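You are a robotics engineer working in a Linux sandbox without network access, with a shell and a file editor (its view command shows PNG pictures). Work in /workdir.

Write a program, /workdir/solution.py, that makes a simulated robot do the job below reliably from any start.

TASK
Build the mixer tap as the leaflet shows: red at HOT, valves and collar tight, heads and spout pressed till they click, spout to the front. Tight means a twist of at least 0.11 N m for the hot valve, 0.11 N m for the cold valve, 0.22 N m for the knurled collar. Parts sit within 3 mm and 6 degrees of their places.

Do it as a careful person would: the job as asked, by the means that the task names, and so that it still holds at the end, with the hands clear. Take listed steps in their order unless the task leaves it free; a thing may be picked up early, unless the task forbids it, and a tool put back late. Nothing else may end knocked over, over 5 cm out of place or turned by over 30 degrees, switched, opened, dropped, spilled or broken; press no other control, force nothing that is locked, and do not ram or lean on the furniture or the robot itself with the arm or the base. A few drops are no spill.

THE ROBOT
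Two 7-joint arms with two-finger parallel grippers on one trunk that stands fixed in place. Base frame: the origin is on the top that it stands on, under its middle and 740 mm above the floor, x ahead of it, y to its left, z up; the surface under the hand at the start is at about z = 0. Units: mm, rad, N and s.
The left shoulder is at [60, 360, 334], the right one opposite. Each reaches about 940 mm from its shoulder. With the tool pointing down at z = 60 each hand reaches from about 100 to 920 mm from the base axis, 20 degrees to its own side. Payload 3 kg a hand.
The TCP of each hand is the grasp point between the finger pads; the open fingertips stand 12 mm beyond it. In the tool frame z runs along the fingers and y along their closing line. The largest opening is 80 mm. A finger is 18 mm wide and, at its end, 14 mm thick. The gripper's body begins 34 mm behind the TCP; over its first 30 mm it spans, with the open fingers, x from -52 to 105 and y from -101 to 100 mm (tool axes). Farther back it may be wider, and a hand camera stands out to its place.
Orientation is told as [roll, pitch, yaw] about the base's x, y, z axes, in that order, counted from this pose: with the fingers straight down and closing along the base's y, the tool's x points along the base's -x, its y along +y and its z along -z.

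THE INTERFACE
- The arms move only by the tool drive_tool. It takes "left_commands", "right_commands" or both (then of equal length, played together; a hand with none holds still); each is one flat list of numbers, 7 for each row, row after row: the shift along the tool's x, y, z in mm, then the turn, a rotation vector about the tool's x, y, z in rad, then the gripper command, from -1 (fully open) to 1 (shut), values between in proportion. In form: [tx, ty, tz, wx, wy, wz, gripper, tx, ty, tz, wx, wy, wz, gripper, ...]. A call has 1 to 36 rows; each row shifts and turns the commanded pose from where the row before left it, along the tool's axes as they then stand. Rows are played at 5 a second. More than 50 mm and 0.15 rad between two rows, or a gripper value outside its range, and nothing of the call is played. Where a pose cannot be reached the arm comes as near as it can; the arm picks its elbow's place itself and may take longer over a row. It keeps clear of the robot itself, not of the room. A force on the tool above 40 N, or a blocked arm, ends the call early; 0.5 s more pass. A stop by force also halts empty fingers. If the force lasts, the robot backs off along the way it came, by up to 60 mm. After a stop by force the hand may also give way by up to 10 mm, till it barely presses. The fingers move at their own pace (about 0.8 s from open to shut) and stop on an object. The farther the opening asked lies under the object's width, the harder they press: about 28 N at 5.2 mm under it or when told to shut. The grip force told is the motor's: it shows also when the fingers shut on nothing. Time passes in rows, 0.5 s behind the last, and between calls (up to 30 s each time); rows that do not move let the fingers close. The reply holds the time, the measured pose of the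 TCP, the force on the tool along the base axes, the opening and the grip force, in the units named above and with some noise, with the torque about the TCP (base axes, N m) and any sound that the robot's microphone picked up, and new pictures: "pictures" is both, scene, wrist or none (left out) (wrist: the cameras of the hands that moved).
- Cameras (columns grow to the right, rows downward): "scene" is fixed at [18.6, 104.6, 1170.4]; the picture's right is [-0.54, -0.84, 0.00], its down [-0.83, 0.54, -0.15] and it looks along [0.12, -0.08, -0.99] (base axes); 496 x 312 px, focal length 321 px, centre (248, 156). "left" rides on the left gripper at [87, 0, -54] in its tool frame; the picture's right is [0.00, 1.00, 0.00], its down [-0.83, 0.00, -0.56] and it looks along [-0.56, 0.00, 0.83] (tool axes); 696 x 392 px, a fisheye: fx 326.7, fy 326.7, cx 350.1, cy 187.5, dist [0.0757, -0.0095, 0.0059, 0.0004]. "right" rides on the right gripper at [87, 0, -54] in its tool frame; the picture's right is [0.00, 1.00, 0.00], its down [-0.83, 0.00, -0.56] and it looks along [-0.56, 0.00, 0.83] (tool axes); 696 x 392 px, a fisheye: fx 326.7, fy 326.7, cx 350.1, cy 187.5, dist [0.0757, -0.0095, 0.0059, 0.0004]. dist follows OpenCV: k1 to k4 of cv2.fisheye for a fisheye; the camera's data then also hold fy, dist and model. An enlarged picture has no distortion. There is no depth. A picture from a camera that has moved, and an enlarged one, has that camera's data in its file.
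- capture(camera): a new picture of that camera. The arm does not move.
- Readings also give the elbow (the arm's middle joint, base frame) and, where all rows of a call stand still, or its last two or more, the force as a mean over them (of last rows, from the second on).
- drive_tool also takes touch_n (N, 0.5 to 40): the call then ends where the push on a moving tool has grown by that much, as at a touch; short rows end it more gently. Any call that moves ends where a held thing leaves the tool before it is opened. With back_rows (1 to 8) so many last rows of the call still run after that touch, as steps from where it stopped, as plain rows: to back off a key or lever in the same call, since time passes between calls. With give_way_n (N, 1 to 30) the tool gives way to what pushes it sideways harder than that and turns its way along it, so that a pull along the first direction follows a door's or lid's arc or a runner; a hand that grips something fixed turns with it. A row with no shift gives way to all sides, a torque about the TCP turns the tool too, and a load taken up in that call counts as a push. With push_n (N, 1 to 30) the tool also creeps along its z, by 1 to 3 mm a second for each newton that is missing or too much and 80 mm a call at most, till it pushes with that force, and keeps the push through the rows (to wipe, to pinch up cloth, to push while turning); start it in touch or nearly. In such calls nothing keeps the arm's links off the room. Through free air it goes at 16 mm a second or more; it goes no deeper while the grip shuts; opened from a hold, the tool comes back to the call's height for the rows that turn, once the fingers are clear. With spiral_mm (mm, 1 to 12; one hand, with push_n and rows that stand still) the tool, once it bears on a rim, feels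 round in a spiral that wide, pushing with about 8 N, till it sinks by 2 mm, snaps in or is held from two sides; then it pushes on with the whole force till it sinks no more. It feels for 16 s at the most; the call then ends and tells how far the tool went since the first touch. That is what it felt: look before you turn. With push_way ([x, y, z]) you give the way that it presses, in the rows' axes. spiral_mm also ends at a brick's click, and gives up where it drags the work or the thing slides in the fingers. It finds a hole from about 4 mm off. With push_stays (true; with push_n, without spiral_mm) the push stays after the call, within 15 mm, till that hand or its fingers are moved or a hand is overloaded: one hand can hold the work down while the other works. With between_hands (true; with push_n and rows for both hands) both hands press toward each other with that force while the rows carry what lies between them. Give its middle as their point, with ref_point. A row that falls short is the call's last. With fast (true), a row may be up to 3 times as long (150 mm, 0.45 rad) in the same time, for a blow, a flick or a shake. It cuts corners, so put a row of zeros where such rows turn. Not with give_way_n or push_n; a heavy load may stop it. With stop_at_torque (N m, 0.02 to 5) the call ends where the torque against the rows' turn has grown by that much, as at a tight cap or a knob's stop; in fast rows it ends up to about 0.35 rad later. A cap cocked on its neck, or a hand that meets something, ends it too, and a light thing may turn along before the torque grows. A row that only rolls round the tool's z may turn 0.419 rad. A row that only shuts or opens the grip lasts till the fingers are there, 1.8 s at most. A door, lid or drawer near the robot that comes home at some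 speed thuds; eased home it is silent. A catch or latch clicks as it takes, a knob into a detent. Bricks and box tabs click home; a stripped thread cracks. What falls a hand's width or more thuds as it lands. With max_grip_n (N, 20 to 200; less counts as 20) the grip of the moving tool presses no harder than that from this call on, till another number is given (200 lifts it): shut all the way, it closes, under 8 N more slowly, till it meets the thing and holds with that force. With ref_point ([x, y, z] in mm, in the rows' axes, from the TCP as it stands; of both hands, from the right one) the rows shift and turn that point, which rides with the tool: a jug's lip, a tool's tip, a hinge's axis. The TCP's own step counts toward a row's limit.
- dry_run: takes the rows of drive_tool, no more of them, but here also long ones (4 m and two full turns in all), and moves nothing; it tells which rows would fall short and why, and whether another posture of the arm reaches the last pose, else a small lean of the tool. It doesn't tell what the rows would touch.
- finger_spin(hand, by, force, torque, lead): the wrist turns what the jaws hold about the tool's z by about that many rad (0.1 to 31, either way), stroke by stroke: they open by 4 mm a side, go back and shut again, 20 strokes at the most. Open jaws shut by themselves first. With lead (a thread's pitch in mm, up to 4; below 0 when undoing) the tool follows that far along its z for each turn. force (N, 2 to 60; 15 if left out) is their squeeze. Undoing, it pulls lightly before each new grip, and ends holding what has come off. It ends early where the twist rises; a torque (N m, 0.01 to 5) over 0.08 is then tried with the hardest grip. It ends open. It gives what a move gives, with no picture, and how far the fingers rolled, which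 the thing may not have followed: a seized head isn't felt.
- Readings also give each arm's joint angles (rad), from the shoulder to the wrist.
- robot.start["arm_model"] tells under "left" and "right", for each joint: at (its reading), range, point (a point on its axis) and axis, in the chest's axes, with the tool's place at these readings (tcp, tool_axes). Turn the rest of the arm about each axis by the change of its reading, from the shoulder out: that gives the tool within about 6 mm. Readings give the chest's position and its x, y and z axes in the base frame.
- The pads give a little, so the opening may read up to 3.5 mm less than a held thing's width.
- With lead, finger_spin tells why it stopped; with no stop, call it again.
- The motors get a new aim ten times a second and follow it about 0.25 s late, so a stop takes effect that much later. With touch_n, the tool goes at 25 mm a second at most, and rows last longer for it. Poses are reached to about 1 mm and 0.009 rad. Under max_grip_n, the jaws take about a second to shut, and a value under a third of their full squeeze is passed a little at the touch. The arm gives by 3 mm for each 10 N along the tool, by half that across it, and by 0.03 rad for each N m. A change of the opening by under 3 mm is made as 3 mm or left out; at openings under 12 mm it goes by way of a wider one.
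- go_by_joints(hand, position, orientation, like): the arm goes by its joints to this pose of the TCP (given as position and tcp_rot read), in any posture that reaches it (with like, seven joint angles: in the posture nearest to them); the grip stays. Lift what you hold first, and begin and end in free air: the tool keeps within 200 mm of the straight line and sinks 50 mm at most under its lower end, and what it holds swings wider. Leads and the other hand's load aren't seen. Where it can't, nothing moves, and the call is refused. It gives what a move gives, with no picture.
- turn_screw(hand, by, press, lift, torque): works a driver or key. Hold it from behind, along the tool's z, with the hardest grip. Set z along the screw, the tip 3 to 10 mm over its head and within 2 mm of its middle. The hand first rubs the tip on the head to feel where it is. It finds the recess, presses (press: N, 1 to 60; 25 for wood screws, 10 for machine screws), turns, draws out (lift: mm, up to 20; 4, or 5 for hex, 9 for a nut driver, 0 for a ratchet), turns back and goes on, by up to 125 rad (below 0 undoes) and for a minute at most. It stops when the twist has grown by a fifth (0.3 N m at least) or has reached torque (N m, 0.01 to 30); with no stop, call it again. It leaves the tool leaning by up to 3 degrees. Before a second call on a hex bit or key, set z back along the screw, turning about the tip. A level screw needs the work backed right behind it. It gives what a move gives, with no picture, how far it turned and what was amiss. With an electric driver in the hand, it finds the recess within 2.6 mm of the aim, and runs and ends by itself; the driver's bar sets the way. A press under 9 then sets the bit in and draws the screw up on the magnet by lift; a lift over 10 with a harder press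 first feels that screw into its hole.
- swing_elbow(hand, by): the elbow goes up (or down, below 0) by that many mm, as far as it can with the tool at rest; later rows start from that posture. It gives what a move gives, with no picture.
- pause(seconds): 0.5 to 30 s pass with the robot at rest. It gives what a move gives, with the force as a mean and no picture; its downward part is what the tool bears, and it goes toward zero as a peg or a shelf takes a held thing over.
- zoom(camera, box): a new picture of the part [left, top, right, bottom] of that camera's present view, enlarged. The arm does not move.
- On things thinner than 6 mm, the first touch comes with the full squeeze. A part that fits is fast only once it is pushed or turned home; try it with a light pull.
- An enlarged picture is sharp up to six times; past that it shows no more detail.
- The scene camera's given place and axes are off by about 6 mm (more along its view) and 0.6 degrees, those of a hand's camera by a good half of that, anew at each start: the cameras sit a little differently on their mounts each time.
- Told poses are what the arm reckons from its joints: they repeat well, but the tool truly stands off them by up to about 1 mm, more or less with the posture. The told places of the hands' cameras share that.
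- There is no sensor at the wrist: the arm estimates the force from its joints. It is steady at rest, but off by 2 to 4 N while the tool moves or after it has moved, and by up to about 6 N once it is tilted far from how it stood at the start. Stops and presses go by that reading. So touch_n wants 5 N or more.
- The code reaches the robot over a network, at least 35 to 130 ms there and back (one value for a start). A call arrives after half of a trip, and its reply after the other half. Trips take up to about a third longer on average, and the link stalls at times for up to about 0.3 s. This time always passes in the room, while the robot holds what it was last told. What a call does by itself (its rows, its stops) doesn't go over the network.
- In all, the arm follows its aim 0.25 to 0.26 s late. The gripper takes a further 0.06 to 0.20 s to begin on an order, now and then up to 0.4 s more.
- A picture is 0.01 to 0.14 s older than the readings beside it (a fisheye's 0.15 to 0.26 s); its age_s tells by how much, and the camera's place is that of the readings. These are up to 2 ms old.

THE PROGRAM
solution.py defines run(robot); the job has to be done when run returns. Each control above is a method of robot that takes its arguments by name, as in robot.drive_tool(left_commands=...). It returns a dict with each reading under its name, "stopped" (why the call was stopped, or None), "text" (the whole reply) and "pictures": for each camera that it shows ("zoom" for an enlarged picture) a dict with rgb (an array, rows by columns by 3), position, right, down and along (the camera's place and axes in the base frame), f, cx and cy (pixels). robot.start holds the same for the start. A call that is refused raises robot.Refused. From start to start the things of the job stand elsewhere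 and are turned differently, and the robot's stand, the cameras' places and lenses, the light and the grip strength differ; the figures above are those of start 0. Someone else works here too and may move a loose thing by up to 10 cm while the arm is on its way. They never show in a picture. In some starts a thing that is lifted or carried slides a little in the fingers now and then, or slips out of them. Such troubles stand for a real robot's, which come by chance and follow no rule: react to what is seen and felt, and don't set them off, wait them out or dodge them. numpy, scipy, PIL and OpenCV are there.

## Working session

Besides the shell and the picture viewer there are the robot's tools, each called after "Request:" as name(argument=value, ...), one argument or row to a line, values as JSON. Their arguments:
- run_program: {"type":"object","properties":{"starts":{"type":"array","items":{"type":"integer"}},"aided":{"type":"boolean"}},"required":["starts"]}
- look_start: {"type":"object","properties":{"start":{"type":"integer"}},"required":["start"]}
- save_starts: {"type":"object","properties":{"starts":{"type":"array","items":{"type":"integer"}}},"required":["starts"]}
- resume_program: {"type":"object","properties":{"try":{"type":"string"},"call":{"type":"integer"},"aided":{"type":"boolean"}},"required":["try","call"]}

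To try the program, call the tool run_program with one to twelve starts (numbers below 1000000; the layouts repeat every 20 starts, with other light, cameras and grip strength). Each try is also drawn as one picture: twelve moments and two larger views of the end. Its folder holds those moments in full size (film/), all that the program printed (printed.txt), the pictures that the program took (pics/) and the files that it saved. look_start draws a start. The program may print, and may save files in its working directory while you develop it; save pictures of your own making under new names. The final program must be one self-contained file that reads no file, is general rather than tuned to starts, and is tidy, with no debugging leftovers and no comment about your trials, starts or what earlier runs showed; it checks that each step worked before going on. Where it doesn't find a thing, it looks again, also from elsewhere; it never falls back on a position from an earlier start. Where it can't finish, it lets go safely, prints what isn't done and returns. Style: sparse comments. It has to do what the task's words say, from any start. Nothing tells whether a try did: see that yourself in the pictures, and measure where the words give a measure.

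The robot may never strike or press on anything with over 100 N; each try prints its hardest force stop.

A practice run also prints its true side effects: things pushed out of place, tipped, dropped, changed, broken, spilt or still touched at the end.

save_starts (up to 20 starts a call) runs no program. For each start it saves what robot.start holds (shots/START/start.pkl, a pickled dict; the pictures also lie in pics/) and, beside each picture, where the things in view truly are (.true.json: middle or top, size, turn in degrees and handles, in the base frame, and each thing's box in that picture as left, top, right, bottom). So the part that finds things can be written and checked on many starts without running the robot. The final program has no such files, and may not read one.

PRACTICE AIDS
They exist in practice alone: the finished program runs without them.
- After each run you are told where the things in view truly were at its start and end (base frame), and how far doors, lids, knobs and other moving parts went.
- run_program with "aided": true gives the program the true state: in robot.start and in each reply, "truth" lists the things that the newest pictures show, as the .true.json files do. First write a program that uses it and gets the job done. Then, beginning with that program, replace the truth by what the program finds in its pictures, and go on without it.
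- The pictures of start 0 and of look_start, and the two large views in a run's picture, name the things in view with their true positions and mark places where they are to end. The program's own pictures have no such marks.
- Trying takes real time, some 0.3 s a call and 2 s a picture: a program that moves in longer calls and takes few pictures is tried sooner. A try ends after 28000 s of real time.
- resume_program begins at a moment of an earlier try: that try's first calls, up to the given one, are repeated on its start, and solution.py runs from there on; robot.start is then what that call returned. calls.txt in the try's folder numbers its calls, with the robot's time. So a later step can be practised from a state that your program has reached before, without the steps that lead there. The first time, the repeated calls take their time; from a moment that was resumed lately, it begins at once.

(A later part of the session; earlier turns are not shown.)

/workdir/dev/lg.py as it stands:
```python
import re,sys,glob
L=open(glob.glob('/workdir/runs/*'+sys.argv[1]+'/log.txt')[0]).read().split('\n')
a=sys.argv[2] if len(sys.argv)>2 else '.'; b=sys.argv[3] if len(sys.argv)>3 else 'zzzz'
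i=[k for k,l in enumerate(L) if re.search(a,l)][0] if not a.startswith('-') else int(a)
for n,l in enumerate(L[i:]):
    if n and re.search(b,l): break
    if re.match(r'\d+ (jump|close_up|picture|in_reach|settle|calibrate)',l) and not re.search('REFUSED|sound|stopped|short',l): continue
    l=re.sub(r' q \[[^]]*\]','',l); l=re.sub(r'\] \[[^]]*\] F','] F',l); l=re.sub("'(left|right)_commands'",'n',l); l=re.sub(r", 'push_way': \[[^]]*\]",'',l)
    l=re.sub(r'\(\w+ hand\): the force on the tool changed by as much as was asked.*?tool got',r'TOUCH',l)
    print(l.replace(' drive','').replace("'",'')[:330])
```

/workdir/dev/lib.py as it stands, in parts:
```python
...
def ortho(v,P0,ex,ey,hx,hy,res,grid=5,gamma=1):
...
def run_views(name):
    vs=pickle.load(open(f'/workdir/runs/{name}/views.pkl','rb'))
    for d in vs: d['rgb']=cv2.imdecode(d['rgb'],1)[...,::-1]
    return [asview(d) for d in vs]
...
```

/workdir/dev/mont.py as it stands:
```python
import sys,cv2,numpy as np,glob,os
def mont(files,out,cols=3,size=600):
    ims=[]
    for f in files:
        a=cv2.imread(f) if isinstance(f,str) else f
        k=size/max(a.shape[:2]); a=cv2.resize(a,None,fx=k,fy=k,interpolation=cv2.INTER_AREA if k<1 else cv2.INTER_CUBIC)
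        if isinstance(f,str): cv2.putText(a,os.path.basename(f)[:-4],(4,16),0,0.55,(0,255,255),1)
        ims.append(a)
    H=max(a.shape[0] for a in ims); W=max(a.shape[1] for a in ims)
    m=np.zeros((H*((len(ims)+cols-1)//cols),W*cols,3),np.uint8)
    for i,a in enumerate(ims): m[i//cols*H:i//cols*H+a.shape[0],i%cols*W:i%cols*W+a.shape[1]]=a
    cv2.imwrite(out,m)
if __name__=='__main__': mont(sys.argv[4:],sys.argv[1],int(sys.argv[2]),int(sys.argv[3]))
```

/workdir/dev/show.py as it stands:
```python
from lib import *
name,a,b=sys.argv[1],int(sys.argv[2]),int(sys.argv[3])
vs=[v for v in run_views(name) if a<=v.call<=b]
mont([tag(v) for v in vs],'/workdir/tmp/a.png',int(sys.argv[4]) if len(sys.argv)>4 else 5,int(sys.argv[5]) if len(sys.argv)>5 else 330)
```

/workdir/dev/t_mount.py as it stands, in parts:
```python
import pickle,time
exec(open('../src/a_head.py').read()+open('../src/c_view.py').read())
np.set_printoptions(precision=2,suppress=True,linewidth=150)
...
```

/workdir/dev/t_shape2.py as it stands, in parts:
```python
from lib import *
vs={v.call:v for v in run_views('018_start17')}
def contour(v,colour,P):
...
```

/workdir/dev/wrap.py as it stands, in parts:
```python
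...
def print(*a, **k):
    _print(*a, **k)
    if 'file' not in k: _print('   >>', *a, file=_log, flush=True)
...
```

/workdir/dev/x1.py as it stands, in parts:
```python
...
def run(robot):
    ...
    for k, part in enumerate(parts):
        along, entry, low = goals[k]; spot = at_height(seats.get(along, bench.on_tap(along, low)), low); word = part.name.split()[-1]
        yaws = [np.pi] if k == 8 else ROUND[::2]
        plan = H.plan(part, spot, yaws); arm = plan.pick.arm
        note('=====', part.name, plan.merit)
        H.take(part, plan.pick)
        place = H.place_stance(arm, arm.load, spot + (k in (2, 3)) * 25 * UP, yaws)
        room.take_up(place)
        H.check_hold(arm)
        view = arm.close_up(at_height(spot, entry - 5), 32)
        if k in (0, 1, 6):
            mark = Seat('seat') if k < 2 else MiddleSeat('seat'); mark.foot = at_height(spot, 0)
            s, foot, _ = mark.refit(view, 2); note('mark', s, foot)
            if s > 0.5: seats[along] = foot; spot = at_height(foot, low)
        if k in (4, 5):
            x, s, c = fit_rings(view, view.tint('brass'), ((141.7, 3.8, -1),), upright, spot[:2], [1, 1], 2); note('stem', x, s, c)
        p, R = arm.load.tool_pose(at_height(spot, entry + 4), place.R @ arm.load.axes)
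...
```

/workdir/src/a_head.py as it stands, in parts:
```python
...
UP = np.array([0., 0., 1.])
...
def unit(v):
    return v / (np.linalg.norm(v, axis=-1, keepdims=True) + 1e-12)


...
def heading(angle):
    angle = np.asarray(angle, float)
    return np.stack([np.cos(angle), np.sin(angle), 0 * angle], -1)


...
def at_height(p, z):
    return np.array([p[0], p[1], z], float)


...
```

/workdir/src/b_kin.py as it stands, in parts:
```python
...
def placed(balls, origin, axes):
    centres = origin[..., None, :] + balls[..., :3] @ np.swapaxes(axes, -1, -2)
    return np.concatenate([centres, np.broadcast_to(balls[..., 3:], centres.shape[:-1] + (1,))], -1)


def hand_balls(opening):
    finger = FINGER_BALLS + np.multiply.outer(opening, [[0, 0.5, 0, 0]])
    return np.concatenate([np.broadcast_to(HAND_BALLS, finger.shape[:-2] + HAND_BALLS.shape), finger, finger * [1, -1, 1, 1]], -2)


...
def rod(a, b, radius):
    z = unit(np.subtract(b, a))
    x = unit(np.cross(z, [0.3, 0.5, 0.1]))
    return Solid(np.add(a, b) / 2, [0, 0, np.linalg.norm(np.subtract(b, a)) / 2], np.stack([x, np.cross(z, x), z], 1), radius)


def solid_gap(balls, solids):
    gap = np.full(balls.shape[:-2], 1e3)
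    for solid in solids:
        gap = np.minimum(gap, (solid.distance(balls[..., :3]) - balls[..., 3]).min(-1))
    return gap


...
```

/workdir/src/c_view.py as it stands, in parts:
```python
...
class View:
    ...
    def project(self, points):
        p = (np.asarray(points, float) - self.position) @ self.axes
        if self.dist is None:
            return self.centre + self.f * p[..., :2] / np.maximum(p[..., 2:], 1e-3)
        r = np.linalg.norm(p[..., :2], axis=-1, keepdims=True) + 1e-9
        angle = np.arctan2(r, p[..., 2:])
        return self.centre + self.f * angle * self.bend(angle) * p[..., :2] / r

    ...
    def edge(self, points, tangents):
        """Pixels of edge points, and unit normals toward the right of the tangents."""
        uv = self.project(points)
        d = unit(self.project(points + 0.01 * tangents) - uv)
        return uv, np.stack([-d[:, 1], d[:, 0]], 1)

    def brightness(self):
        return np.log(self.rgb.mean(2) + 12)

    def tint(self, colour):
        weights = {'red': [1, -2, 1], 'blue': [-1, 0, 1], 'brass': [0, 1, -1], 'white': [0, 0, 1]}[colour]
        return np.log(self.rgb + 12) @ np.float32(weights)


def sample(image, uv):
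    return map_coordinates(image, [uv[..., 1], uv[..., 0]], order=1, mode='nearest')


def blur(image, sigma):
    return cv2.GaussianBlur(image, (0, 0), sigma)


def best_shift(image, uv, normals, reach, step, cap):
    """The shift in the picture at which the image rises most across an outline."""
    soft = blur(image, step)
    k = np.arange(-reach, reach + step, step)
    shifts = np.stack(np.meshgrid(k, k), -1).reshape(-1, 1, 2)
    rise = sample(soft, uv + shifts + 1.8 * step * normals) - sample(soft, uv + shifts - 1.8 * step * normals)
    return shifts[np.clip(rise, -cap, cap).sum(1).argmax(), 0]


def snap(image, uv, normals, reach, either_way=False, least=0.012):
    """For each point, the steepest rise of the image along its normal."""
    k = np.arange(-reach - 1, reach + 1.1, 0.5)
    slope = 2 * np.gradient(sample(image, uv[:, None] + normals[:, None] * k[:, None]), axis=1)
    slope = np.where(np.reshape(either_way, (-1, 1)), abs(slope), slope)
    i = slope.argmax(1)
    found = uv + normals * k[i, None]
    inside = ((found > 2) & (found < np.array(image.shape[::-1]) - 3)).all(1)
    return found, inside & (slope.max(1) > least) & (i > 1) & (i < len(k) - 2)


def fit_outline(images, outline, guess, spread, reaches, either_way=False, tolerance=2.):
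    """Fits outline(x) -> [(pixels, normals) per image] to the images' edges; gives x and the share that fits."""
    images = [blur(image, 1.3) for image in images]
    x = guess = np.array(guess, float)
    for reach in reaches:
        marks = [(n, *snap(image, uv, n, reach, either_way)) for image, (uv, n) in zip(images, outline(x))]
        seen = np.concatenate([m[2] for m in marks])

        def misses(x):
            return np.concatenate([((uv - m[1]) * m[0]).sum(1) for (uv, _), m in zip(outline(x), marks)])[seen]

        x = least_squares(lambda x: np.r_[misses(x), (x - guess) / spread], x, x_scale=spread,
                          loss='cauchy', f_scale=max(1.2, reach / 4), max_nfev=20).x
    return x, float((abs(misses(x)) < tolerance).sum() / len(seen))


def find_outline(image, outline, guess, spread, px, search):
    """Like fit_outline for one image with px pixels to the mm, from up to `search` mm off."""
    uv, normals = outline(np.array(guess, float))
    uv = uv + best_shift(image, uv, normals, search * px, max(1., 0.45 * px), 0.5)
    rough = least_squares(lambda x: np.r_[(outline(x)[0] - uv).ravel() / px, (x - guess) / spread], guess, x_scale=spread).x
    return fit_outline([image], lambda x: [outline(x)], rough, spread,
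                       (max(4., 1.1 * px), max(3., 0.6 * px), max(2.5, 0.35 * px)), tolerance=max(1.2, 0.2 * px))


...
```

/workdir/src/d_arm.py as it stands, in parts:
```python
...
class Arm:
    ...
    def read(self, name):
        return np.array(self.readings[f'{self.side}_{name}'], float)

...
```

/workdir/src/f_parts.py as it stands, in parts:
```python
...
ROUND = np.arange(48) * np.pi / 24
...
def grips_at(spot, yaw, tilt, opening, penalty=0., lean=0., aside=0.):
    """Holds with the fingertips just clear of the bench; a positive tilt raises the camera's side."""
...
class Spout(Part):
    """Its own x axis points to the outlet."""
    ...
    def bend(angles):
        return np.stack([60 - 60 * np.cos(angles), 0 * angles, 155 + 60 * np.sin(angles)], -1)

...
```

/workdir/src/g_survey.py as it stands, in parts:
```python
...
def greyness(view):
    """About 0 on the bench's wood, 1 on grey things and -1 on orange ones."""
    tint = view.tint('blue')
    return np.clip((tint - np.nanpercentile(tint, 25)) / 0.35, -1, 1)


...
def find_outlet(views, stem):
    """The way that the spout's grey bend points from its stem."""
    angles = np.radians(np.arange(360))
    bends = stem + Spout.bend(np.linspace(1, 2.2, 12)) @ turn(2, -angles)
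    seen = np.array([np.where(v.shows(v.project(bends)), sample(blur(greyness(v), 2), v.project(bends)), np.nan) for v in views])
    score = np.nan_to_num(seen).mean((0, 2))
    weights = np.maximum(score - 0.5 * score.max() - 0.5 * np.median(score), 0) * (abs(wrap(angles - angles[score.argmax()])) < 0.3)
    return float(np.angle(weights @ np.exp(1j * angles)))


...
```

Request:
run_program(
  starts=[17],
  aided=true,
)

```text
start 17: the program crashed; ended at 758 s after 480 calls; force stops 0; side effects: none; picture: runs/019_start17/film.png
truly, at the start (base frame, mm): valve shroud middle [321.0, -5.0, 22.0], turned -171.0 degrees; valve shroud middle [320.0, 128.0, 22.0], turned 175.0 degrees; spout bush middle [8.0, 195.0, 13.0], turned 42.0 degrees; hot valve middle [265.0, 368.0, 33.0], turned -90.0 degrees; hot tap head middle [267.0, -295.0, 16.0], turned -71.0 degrees; cold valve middle [265.0, 313.0, 33.0], turned -90.0 degrees; cold tap head middle [92.0, -167.0, 16.0], turned -67.0 degrees; knurled collar middle [163.0, -175.0, 10.0], turned -90.0 degrees; swan neck spout middle [267.0, -200.0, 115.0], turned -90.0 degrees; leaflet middle [534.0, -19.0, 133.0], turned -79.0 degrees; thread tape reel middle [690.0, -460.0, 8.0], turned -90.0 degrees
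truly, at the end (base frame, mm): valve shroud middle [225.0, -40.0, 104.0], turned -52.0 degrees; valve shroud middle [224.0, 140.0, 104.0], turned 162.0 degrees; spout bush middle [224.0, 47.0, 119.0], turned 28.0 degrees; hot valve middle [225.0, 140.0, 113.0], turned -134.0 degrees; hot tap head middle [225.0, 140.0, 143.0], turned -89.0 degrees; cold valve middle [225.0, -40.0, 113.0], turned -98.0 degrees; cold tap head middle [225.0, -40.0, 143.0], turned -110.0 degrees; knurled collar middle [163.0, -175.0, 10.0], turned -90.0 degrees; swan neck spout middle [267.0, -200.0, 115.0], turned -90.0 degrees; leaflet middle [534.0, -19.0, 133.0], turned -79.0 degrees
Traceback (most recent call last):
  File "solution.py", line 1271, in run
    try: _run(spy)
         ~~~~^^^^^
  File "solution.py", line 1187, in run
    H.take(part, plan.pick)
    ~~~~~~^^^^^^^^^^^^^^^^^
  File "solution.py", line 1129, in take
    self.close_in(part, stance, 2 * (isinstance(part, Valve) and part.stands))
    ~~~~~~~~~~~~~^^^^^^^^^^^^^^^^^^^^^^^^^^^^^^^^^^^^^^^^^^^^^^^^^^^^^^^^^^^^^
  File "solution.py", line 1112, in close_in
    if hidden != 1: self.look_closely(arm, part, hidden)
                    ~~~~~~~~~~~~~~~~~^^^^^^^^^^^^^^^^^^^
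  File "solution.py", line 1104, in look_closely
    raise Missing(f'the {part.name} is not where it was')
<run_path>.Missing: the collar is not where it was
```

```bash
cd /workdir; python dev/lg.py 019_start17 "= hot head" | grep -v -E "<take|<close_in"; cd dev; python show.py 019_start17 425 480 4 380
```

```text
   # ===== hot head -1.26
   # look hot head 0.93 [ 266.82 -293.66    0.  ] [0.43 1.   0.  ]
   # load [ 5.66 -0.24 18.76]
   # hold 0.81 [ 0.36 -0.6   1.44] [0.   4.66 0.  ]
   # hold 0.81 [ 2.59 -0.53  0.37] [-0.    5.37 -0.  ]
   # stem [225.28 139.21] 0.42 0.15
366 line<reach r  595.2 [223.6, 140.2, 166.3] F [0.1, -1.8, -0.4] Tz 0.04 w 41.8
368 line r {n: 13, touch_n: 6} 598.2 [224.8, 141.1, 155.5] F [1.1, -0.5, -1.8] Tz 0.1 w 41.8 stopped in row 8 TOUCH
   # foot [224.86 141.13 135.9 ] [ 2.2   1.18 -2.73]
   # TRUE [(hot tap head, [225.0, 140.0, 152.0], -89.0, 0, [136.0, 169.0])]
372  r {n: 10, push_n: 28, spiral_mm: 3} 607.8 [224.9, 140.9, 148.2] F [-1.1, -0.1, -4.1] Tz 0.21 w 41.8 the right tool went since the first touch: [0.0, -0.1, -5.0] stopped in row 10 (right hand): it sank and bears again, or is held from two sides; the commanded pose is now the measured one
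   # foot [224.98 141.3  128.6 ] [-1.11 -1.3  -4.74]
   # TRUE [(hot tap head, [225.0, 140.0, 145.0], -89.0, 1, [128.0, 162.0])]
376  r {n: 10, push_n: 30, give_way_n: 3} 612.8 [224.8, 140.7, 145.8] F [-1.2, -1.5, 27.9] Tz 0.18 w 41.8 heard: snap
   # foot [224.8  141.11 126.2 ] [-1.12 -1.7  28.05]
   # TRUE [(hot tap head, [225.0, 140.0, 143.0], -89.0, 1, [126.0, 159.0])]
380 set_opening<let_go r  617.4 [224.8, 140.8, 145.7] F [0.5, -0.3, 1.3] Tz 0.21 w 53.9
381 line<let_go r  619.4 [225.1, 137.9, 196.5] F [-1.1, -2.7, 0.9] Tz -0.06 w 53.9
   # TRUE [(hot tap head, [225.0, 140.0, 143.0], -89.0, 1, [126.0, 159.0])]
   # ===== cold head -0.54
   # look cold head 0.9 [  91.95 -166.64    0.  ] [0.79 0.24 0.  ]
   # load [ 0.48  0.19 19.1 ]
   # hold 0.72 [4.41 0.16 5.  ] [ 0.   14.76 -0.  ]
   # hold 0.87 [ 4.82 -0.15  4.35] [-0.   13.97 -0.  ]
   # stem [225.67 -40.23] 0.58 0.65
412 line<reach l  660.7 [225.5, -39.8, 165.1] F [1.1, 1.2, 0.2] Tz 0.26 w 42.3
416 line l {n: 13, touch_n: 6} 665.0 [224.7, -39.7, 157.1] F [-0.1, 2.0, 0.6] Tz 0.1 w 42.3 stopped in row 6 TOUCH
   # foot [225.12 -39.84 138.  ] [-0.17  2.07  0.4 ]
   # TRUE [(hot tap head, [225.0, 140.0, 143.0], -89.0, 1, [126.0, 159.0]), (cold tap head, [225.0, -40.0, 154.0], -110.0, 0, [138.0, 170.0])]
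420  l {n: 10, push_n: 28, spiral_mm: 3} 671.0 [224.3, -39.7, 145.5] F [-1.0, 2.6, -0.4] Tz 0.18 w 42.3 the left tool went since the first touch: [-0.1, 0.1, -9.7] heard: snap stopped in row 10 (left hand): it sank and bears again, or is held from two sides; the commanded pose is now the measured one
   # foot [224.81 -39.92 126.5 ] [-1.07  2.54 -0.54]
   # TRUE [(hot tap head, [225.0, 140.0, 143.0], -89.0, 1, [126.0, 159.0]), (cold tap head, [225.0, -40.0, 143.0], -110.0, 0, [126.0, 159.0])]
424  l {n: 10, push_n: 30, give_way_n: 3} 676.0 [224.3, -39.6, 145.5] F [-2.0, 4.0, 29.6] Tz 0.15 w 42.3
   # foot [224.98 -40.   126.41] [-1.93  3.94 29.59]
   # TRUE [(hot tap head, [225.0, 140.0, 143.0], -89.0, 1, [126.0, 159.0]), (cold tap head, [225.0, -40.0, 143.0], -110.0, 0, [126.0, 159.0])]
428 set_opening<let_go l  680.0 [224.3, -39.5, 145.4] F [-0.7, 2.5, -0.7] Tz 0.13 w 54.2
429 line<let_go l  682.1 [223.3, -37.1, 198.5] F [-2.7, 1.3, -1.8] Tz -0.27 w 54.2
   # TRUE [(hot tap head, [225.0, 140.0, 143.0], -89.0, 1, [126.0, 159.0]), (cold tap head, [225.0, -40.0, 143.0], -110.0, 0, [126.0, 159.0])]
   # ===== bush -0.86
   # look bush 0.85 [  7.66 194.94   0.  ] [1.41 0.85 0.  ]
   # load [-0.23 -0.26 28.7 ]
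   # hold 0.84 [-0.1  -0.11  0.  ] [ 0.   -0.44  0.  ]
   # hold 0.35 [-0.86 -0.13  0.31] [ 0.   -1.08  0.  ]
   # mark 0.54 [225.13  51.87   0.  ]
459 line<reach r  727.2 [225.4, 51.9, 145.2] F [0.1, -1.2, 1.5] Tz -0.03 w 29.9
464 line r {n: 11, touch_n: 6} 732.1 [225.0, 52.1, 140.3] F [0.6, -1.1, 1.8] Tz -0.07 w 29.8 stopped in row 5 TOUCH
   # foot [225.17  52.33 111.6 ] [ 0.58 -1.17  1.66]
   # TRUE [(spout bush, [225.0, 52.0, 125.0], 27.0, 0, [112.0, 137.0])]
468 set_opening<let_go r  735.7 [224.9, 51.9, 140.1] F [0.3, -0.3, 1.9] Tz -0.05 w 42.7
469 line<let_go r  737.8 [224.3, 51.7, 205.7] F [-0.5, -0.9, 0.9] Tz -0.32 w 42.7
   # TRUE [(spout bush, [224.0, 47.0, 119.0], 28.0, 21, [100.0, 139.0])]
   # ===== collar -1.2
   # look collar 0.21 [ 164.51 -175.38    0.  ] [ 1.7  -1.06  0.  ]
   # cpu 44.23
```

View /workdir/tmp/a.png

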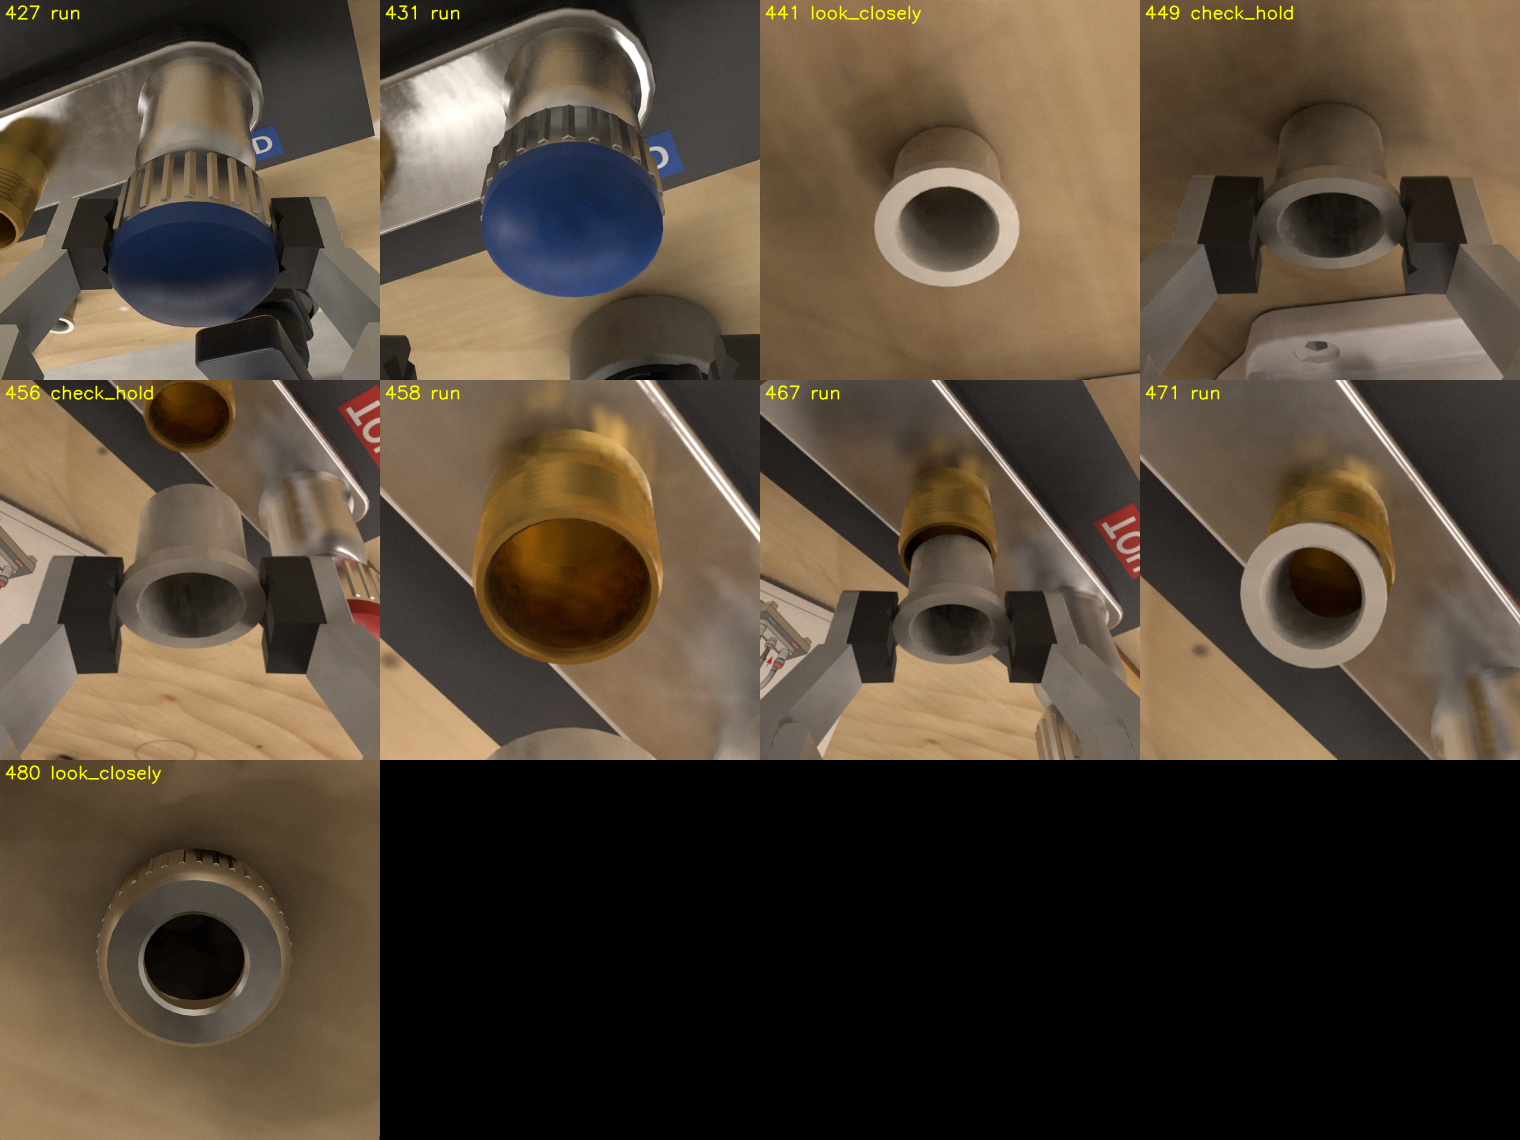

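```bash
cd /workdir; python - <<'E'
s=open('src/c_view.py').read()
a=s.index("    def brightness(self)"); b=s.index("    def tint(self")
s=s[:a]+'''    def brightness(self):
        return np.log(self.rgb.mean(2) + 12)

    def shades(self):
        """Whiteness, and the two hues that tell the parts from wood and from each other."""
        return np.dstack([self.tint('white'), 1.5 * self.tint('blue'), self.tint('red')])

'''+s[b:]
a=s.index("def sample("); b=s.index("def fit_outline")
s=s[:a]+'''def sample(image, uv):
    rows = np.float32(uv).reshape(-1, uv.shape[-2], 2)
    return cv2.remap(image, rows, None, cv2.INTER_LINEAR, borderMode=cv2.BORDER_REPLICATE).reshape(uv.shape[:-1] + (-1,))


def blur(image, sigma):
    return cv2.GaussianBlur(image, (0, 0), sigma)


def rise(image, uv, step, either_way):
    """How much an image brightens across points or, where either way counts, how much it changes."""
    change = sample(image, uv + step) - sample(image, uv - step)
    return np.where(either_way, np.linalg.norm(change, axis=-1), change[..., 0])


def best_shift(image, uv, normals, reach, step, cap, either_way=False):
    """The shift in the picture at which an outline lies on the strongest edges."""
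    k = np.arange(-reach, reach + step, step)
    shifts = np.stack(np.meshgrid(k, k), -1).reshape(-1, 1, 2)
    strength = rise(blur(image, step), uv + shifts, 1.8 * step * normals, either_way)
    return shifts[np.clip(strength, -cap, cap).sum(1).argmax(), 0]


def snap(image, uv, normals, reach, either_way=False, least=0.012):
    """For each point, the strongest edge along its normal."""
    k = np.arange(-reach - 1, reach + 1.1, 0.5)
    slope = rise(image, uv + normals * k[:, None, None], normals / 2, either_way)
    i = slope.argmax(0)
    found = uv + normals * k[i, None]
    inside = ((found > 2) & (found < np.array(image.shape[1::-1]) - 3)).all(1)
    return found, inside & (slope.max(0) > least) & (i > 1) & (i < len(k) - 2)


'''+s[b:]
s=s.replace("def find_outline(image, outline, guess, spread, px, search):","def find_outline(image, outline, guess, spread, px, search, either_way=False):")
s=s.replace("max(1., 0.45 * px), 0.5)","max(1., 0.45 * px), 0.5, either_way)")
s=s.replace("max(2.5, 0.35 * px)), tolerance=max(1.2, 0.2 * px))","max(2.5, 0.35 * px)), either_way, max(1.2, 0.2 * px))")
open('src/c_view.py','w').write(s)
s=open('src/g_survey.py').read()
s=s.replace("sample(blur(greyness(v), 2), v.project(bends)), np.nan)","sample(blur(greyness(v), 2), v.project(bends))[..., 0], np.nan)")
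open('src/g_survey.py','w').write(s)
E
cd dev; cat t_mount.py t_ident.py; python t_mount.py | tail -3
cat > t_prof.py <<'E'
# unwrap: show the picture as (z along axis) on near meridian & side silhouettes
from lib import *
vs={v.call:v for v in run_views('019_start17')}
ims=[]
for c,P,h in ((480,[163,-175,0],20),(458,[225,50,92],20),(441,[7.66,194.94,0],25),(431,[225,-40,126.4],32)):
    v=vs[c]; P=np.array(P,float); n=unit(at_height(v.position-P,0)); t=np.cross(UP,n)
    ims.append(ortho(v,P+h*UP*(1 if c!=431 else 25.3/32),t,n,26,26,0.13,5,0.6))
mont(ims,'/workdir/tmp/a.png',4,400)
E
python t_prof.py
```

```text
import pickle,time
exec(open('../src/a_head.py').read()+open('../src/c_view.py').read())
np.set_printoptions(precision=2,suppress=True,linewidth=150)
for st in (18,1,8,9):
    F=pickle.load(open(f'../runs/004_start{st}/cal.pkl','rb'))['fing']
    for i in (0,6):
        t=time.time();p,R,s=fit_mount([F[i][6],F[i+1][6]],F[i][3]); print(st,F[i][0],p-MOUNT,Rotation.from_matrix(R@MOUNT_AXES.T).as_rotvec()*1e3,s,round(time.time()-t,2))
from lib import *
import time
P={'hot valve':Valve('hv','red'),'cold valve':Valve('cv','blue'),'hot tap head':Head('hh','red'),'cold tap head':Head('ch','blue'),'valve shroud':Shroud('s'),'spout bush':Bush('b'),'knurled collar':Collar('c')}
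Z=[z for i in range(20) for z in survey_data(i)[1]]
rng=np.random.default_rng(0)
for n,p in P.items():
    S=[];E=[];O=[];t=time.time()
    for v in Z:
        if v.thing['name']!=n: continue
        c=np.array(v.thing['centre']); top=v.thing['foot_top_z'][1]
        px=v.project(at_height(c+rng.normal(0,1.5,3),min(top,42) if v.thing['tilt']<45 else 14))
        s,p.foot,p.axes=p.identify(v,px); S.append(s); E.append(p.middle-c)
        O.append(max(o.identify(v,px)[0] for o in P.values() if o is not p and o.colour==p.colour))
    S=np.array(S);E=np.array(E)
    print(n,'score',np.sort(S)[:5],np.median(S).round(2),'other',np.sort(O)[-3:],'err',np.sort(np.linalg.norm(E[S>0.6],axis=1))[-3:],E[S>0.6].std(0),round((time.time()-t)/len(S),2))
8 left [ 0.15  0.54 -0.46] [ 3.62  0.77 -1.34] 0.965 0.07
9 left [-1.37  2.2   0.79] [-1.11  0.9   5.52] 0.975 0.08
9 right [-0.97  2.6   0.24] [-6.49  3.67  0.75] 0.985 0.07
```

View /workdir/tmp/a.png

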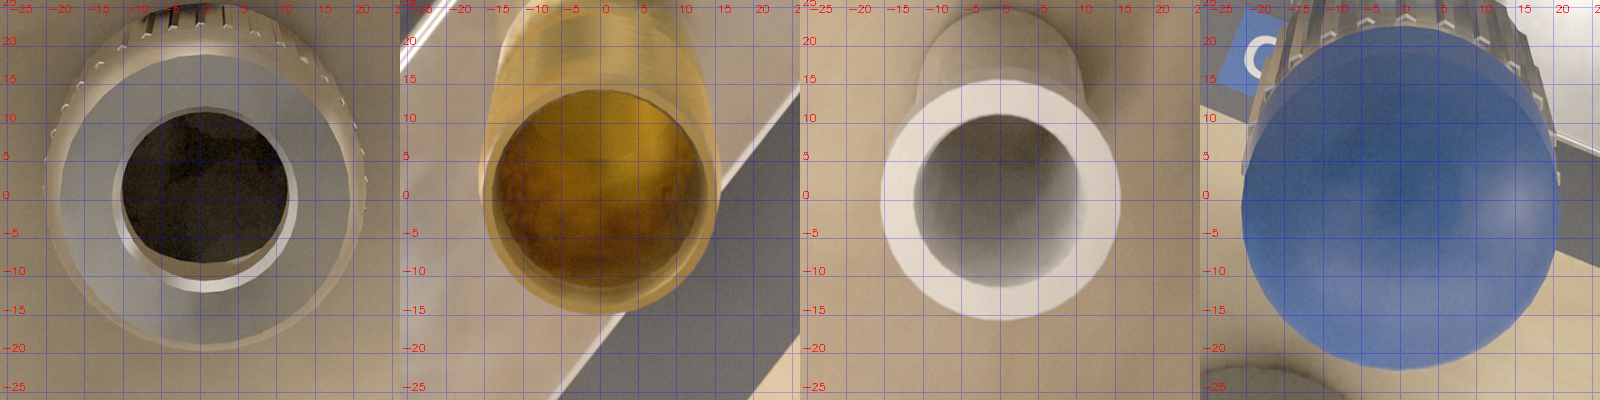

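```bash
cd /workdir/dev; cat > t_prof.py <<'E'
from lib import *
import re
sets={}
for run in ('018_start17','019_start17'):
    vs=run_views(run); log=open(f'/workdir/runs/{run}/log.txt').read()
    looks=re.findall(r'# look ([a-z ]+) [\d.]+ \[([^]]*)\]',log); idx=[i for i,v in enumerate(vs) if v.who[0]=='look_closely']
    for (name,f),i in zip(looks,idx):
        if run[2]=='8' and name.split()[-1] in('valve','head'): continue
        f=np.array(f.split(),float); L=sets.setdefault(name.split()[-1],[]); L.append((vs[i],f,np.eye(3)))
        if i+1<len(vs):
            g=vs[i+1]; ft=(f-g.tool_p)@g.tool_R; ft[1]=0
            for v in vs[i+1:i+3]:
                if v.who[0]=='check_hold': L.append((v,v.tool_p+v.tool_R@ft,v.tool_R@g.tool_R.T))
ims=[]
for name,L in sets.items():
    rs=np.arange(2,25,.2); zs=np.arange(60,-4,-.2); tot=[0,0,0]
    for v,f,A in L:
        im=blur(v.shades(),1.3); e=(v.position-f)@A; az=np.arctan2(e[1],e[0])
        for k,ang in enumerate((np.linspace(-1.3,1.3,24),np.pi+np.linspace(-1.3,1.3,24))):
            P=f+(rs[None,:,None,None]*heading(az+ang)+zs[:,None,None,None]*UP)@A.T
            uv,n=v.edge(P.reshape(-1,3),np.broadcast_to(heading(az+ang+np.pi/2)@A.T,P.shape).reshape(-1,3))
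            sh=(len(zs),-1,2)
            tot[k]=tot[k]+np.minimum(rise(im,uv.reshape(sh),1.5*n.reshape(sh),True),.25).reshape(P.shape[:3]).mean(-1)/len(L)
    H=np.dstack([tot[1],tot[0],tot[0]]); im=cv2.resize(np.uint8(np.clip((H/0.22)**2,0,1)*255),None,fx=2.5,fy=2.5)
    for k in (0,1):
        m=np.float32(tot[k]); c=np.argwhere(m>=cv2.dilate(m,np.ones((11,11)))); c=sorted(c,key=lambda c:-m[tuple(c)])[:7]
        print(name,'near far'.split()[k],[(round(float(zs[a]),1),round(float(rs[b]),1),round(float(m[a,b]),2)) for a,b in c])
    cv2.putText(im,name,(5,20),0,.7,(0,255,0)); ims.append(im)
cv2.imwrite('/workdir/tmp/a.png',np.hstack(ims))
E
python t_prof.py
```

```text
shroud near [(43.4, 6.8, 0.22), (0.6, 22.4, 0.13), (49.8, 17.8, 0.12), (35.6, 2.0, 0.11), (42.6, 16.0, 0.11), (48.0, 2.0, 0.11), (44.2, 18.6, 0.1)]
shroud far [(43.2, 7.0, 0.23), (41.8, 16.4, 0.2), (49.4, 2.4, 0.14), (36.6, 18.8, 0.14), (46.0, 2.2, 0.13), (37.6, 17.0, 0.13), (34.6, 22.4, 0.12)]
bush near [(24.4, 10.6, 0.23), (25.0, 15.6, 0.21), (0.8, 12.8, 0.19), (17.4, 2.0, 0.14), (41.0, 2.0, 0.13), (21.6, 15.4, 0.13), (10.0, 2.4, 0.12)]
bush far [(25.0, 15.6, 0.23), (25.0, 11.2, 0.19), (30.6, 2.2, 0.14), (29.8, 7.6, 0.13), (15.0, 2.0, 0.13), (28.6, 5.6, 0.13), (38.2, 5.0, 0.12)]
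valve near [(36.0, 3.6, 0.23), (29.4, 10.0, 0.23), (11.2, 9.4, 0.22), (12.6, 10.0, 0.21), (34.8, 8.8, 0.19), (36.6, 10.8, 0.18), (35.2, 10.6, 0.18)]
valve far [(33.4, 2.0, 0.17), (6.8, 2.0, 0.17), (36.0, 8.4, 0.16), (8.8, 2.2, 0.15), (5.4, 3.6, 0.15), (31.2, 11.2, 0.15), (10.8, 2.0, 0.14)]
head near [(21.8, 21.2, 0.23), (27.0, 20.8, 0.18), (-0.4, 17.2, 0.14), (1.0, 19.4, 0.13), (5.8, 21.8, 0.12), (4.0, 21.2, 0.12), (38.4, 2.4, 0.11)]
head far [(31.2, 15.2, 0.21), (27.4, 19.8, 0.14), (32.8, 4.4, 0.12), (33.0, 3.0, 0.12), (14.8, 2.0, 0.11), (32.6, 6.4, 0.11), (21.4, 2.2, 0.11)]
collar near [(-3.4, 4.0, 0.19), (16.2, 8.8, 0.19), (-0.6, 4.8, 0.19), (13.4, 8.2, 0.19), (11.4, 8.2, 0.19), (5.2, 6.4, 0.18), (1.6, 5.4, 0.18)]
collar far [(19.2, 9.8, 0.2), (28.6, 7.6, 0.2), (22.0, 8.6, 0.2), (32.0, 6.2, 0.19), (33.4, 5.6, 0.19), (37.2, 2.0, 0.19), (36.6, 4.2, 0.18)]
```

```bash
cd /workdir; grep -B1 -E "finge " runs/019_start17/log.txt | sed -E 's/ F \[[^]]*\]//' | cut -c1-330; ls runs/019_start17; grep -E "finger_spin" runs/019_start17/calls.txt | head -3; cd dev; python - <<'E'
from lib import *
sp=Spout('s'); sp.foot=np.zeros(3)
corners=np.vstack([sp.bend(np.linspace(0.35,np.pi,12)),[120,0,125]]); S=[rod(a,b,10) for a,b in zip(corners,corners[1:])]
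for h in (140,150,160):
  for tilt in (0.6,0.75,0.9,1.05):
    g=grips_at(h*UP,ROUND[:25:2],tilt,40)
    hb=hand_balls(g.opening)
    gap=np.minimum.reduce([solid_gap(placed(hb,g.p-s*g.R[...,2],g.R),S) for s in (0,10,20,40)])
    print(h,tilt,gap.round())
E
```

```text
210 settle<close_in drive r  186.6 [224.2, 140.7, 122.3] [0.0, 0.005, 0.785] Tz 0.02 w 38.8 q [ 1.13  0.29  0.12  2.3  -0.06  0.56  0.51]
211  finge r {'by': 8, 'force': 20, 'lead': 2, 'torque': 0.5} 217.4 [225.3, 139.9, 120.0] [-0.009, 0.0, -0.932] Tz -0.03 w 33.0 q [ 1.52  0.3  -0.26  2.3   0.16  0.56  2.07] fingers rolled: 7.994 strokes: 4
212  finge r {'by': 8, 'force': 20, 'lead': 2, 'torque': 0.5} 253.5 [224.8, 139.9, 117.8] [0.005, 0.009, 0.489] Tz 0.02 w 33.0 q [ 1.05  0.3   0.19  2.31 -0.09  0.54  0.82] fingers rolled: 7.994 strokes: 4
213  finge r {'by': 8, 'force': 20, 'lead': 2, 'torque': 0.5} 298.8 [224.9, 140.0, 115.6] [0.011, -0.009, 1.817] Tz -0.14 w 33.8 q [ 0.72  0.35  0.51  2.3  -0.29  0.55 -0.36] fingers rolled: 6.44 strokes: 4 stopped: the twist at the wrist rose to the torque asked for
--
261 settle<close_in drive l  364.7 [225.1, -40.3, 121.7] [0.005, -0.001, -0.26] Tz 0.07 w 37.6 q [ 1.17  0.08  0.01  2.62 -0.01  0.44  0.93]
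262  finge l {'by': 8, 'force': 20, 'lead': 2, 'torque': 0.5} 395.3 [224.6, -39.7, 119.1] [0.0, 0.007, -1.982] Tz -0.01 w 37.7 q [ 0.81  0.1   0.35  2.62 -0.09  0.44 -0.73] fingers rolled: 7.994 strokes: 4
263  finge l {'by': 8, 'force': 20, 'lead': 2, 'torque': 0.5} 425.0 [224.4, -39.9, 116.7] [-0.01, -0.01, 2.576] Tz 0.04 w 37.7 q [ 0.5   0.13  0.65  2.61 -0.18  0.45 -2.39] fingers rolled: 7.994 strokes: 4
264  finge l {'by': 8, 'force': 20, 'lead': 2, 'torque': 0.5} 453.6 [224.3, -40.4, 117.1] [-0.001, -0.014, 1.401] Tz 0.06 w 36.9 q [-0.06  0.28  1.15  2.59 -0.57  0.52 -3.29] fingers rolled: 4.259 strokes: 4 stopped: the twist at the wrist rose to the torque asked for
calls.txt
film
film.png
log.txt
pics
printed.txt
solution.py
views
views.pkl
211 217.4 s finger_spin
212 253.5 s finger_spin
213 298.8 s finger_spin
140 0.6 [-30. -36. -35. -33. -30. -15.  -0.   2.   3.   3.   4.   3.   1.]
140 0.75 [-28. -39. -27. -29. -24.  -8.   6.   7.   8.   9.   9.  10.  10.]
140 0.9 [-32. -40. -31. -30. -18.  -3.  11.  12.  13.  14.  14.  15.  15.]
140 1.05 [-38. -33. -35. -31. -12.   1.  17.  18.  18.  19.  20.  20.  20.]
150 0.6 [-29. -33. -33. -28. -26. -17.  -1.   4.   5.   7.   7.   8.   8.]
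150 0.75 [-28. -38. -31. -31. -28. -14.   5.   9.  10.  11.  11.  12.  12.]
150 0.9 [-30. -41. -30. -27. -21.  -8.  11.  12.  13.  13.  14.  15.  16.]
150 1.05 [-30. -38. -32. -33. -17.  -4.  13.  13.  14.  15.  15.  16.  17.]
160 0.6 [-31. -25. -30. -27. -30. -22.  -4.   5.   7.   8.   9.  10.  11.]
160 0.75 [-29. -34. -29. -25. -27. -15.   2.   7.   8.   9.  10.  11.  12.]
160 0.9 [-28. -41. -27. -27. -28. -13.   7.   8.   9.  10.  10.  11.  12.]
160 1.05 [-31. -41. -30. -28. -21.  -9.   8.   9.   9.  10.  11.  12.  12.]
```

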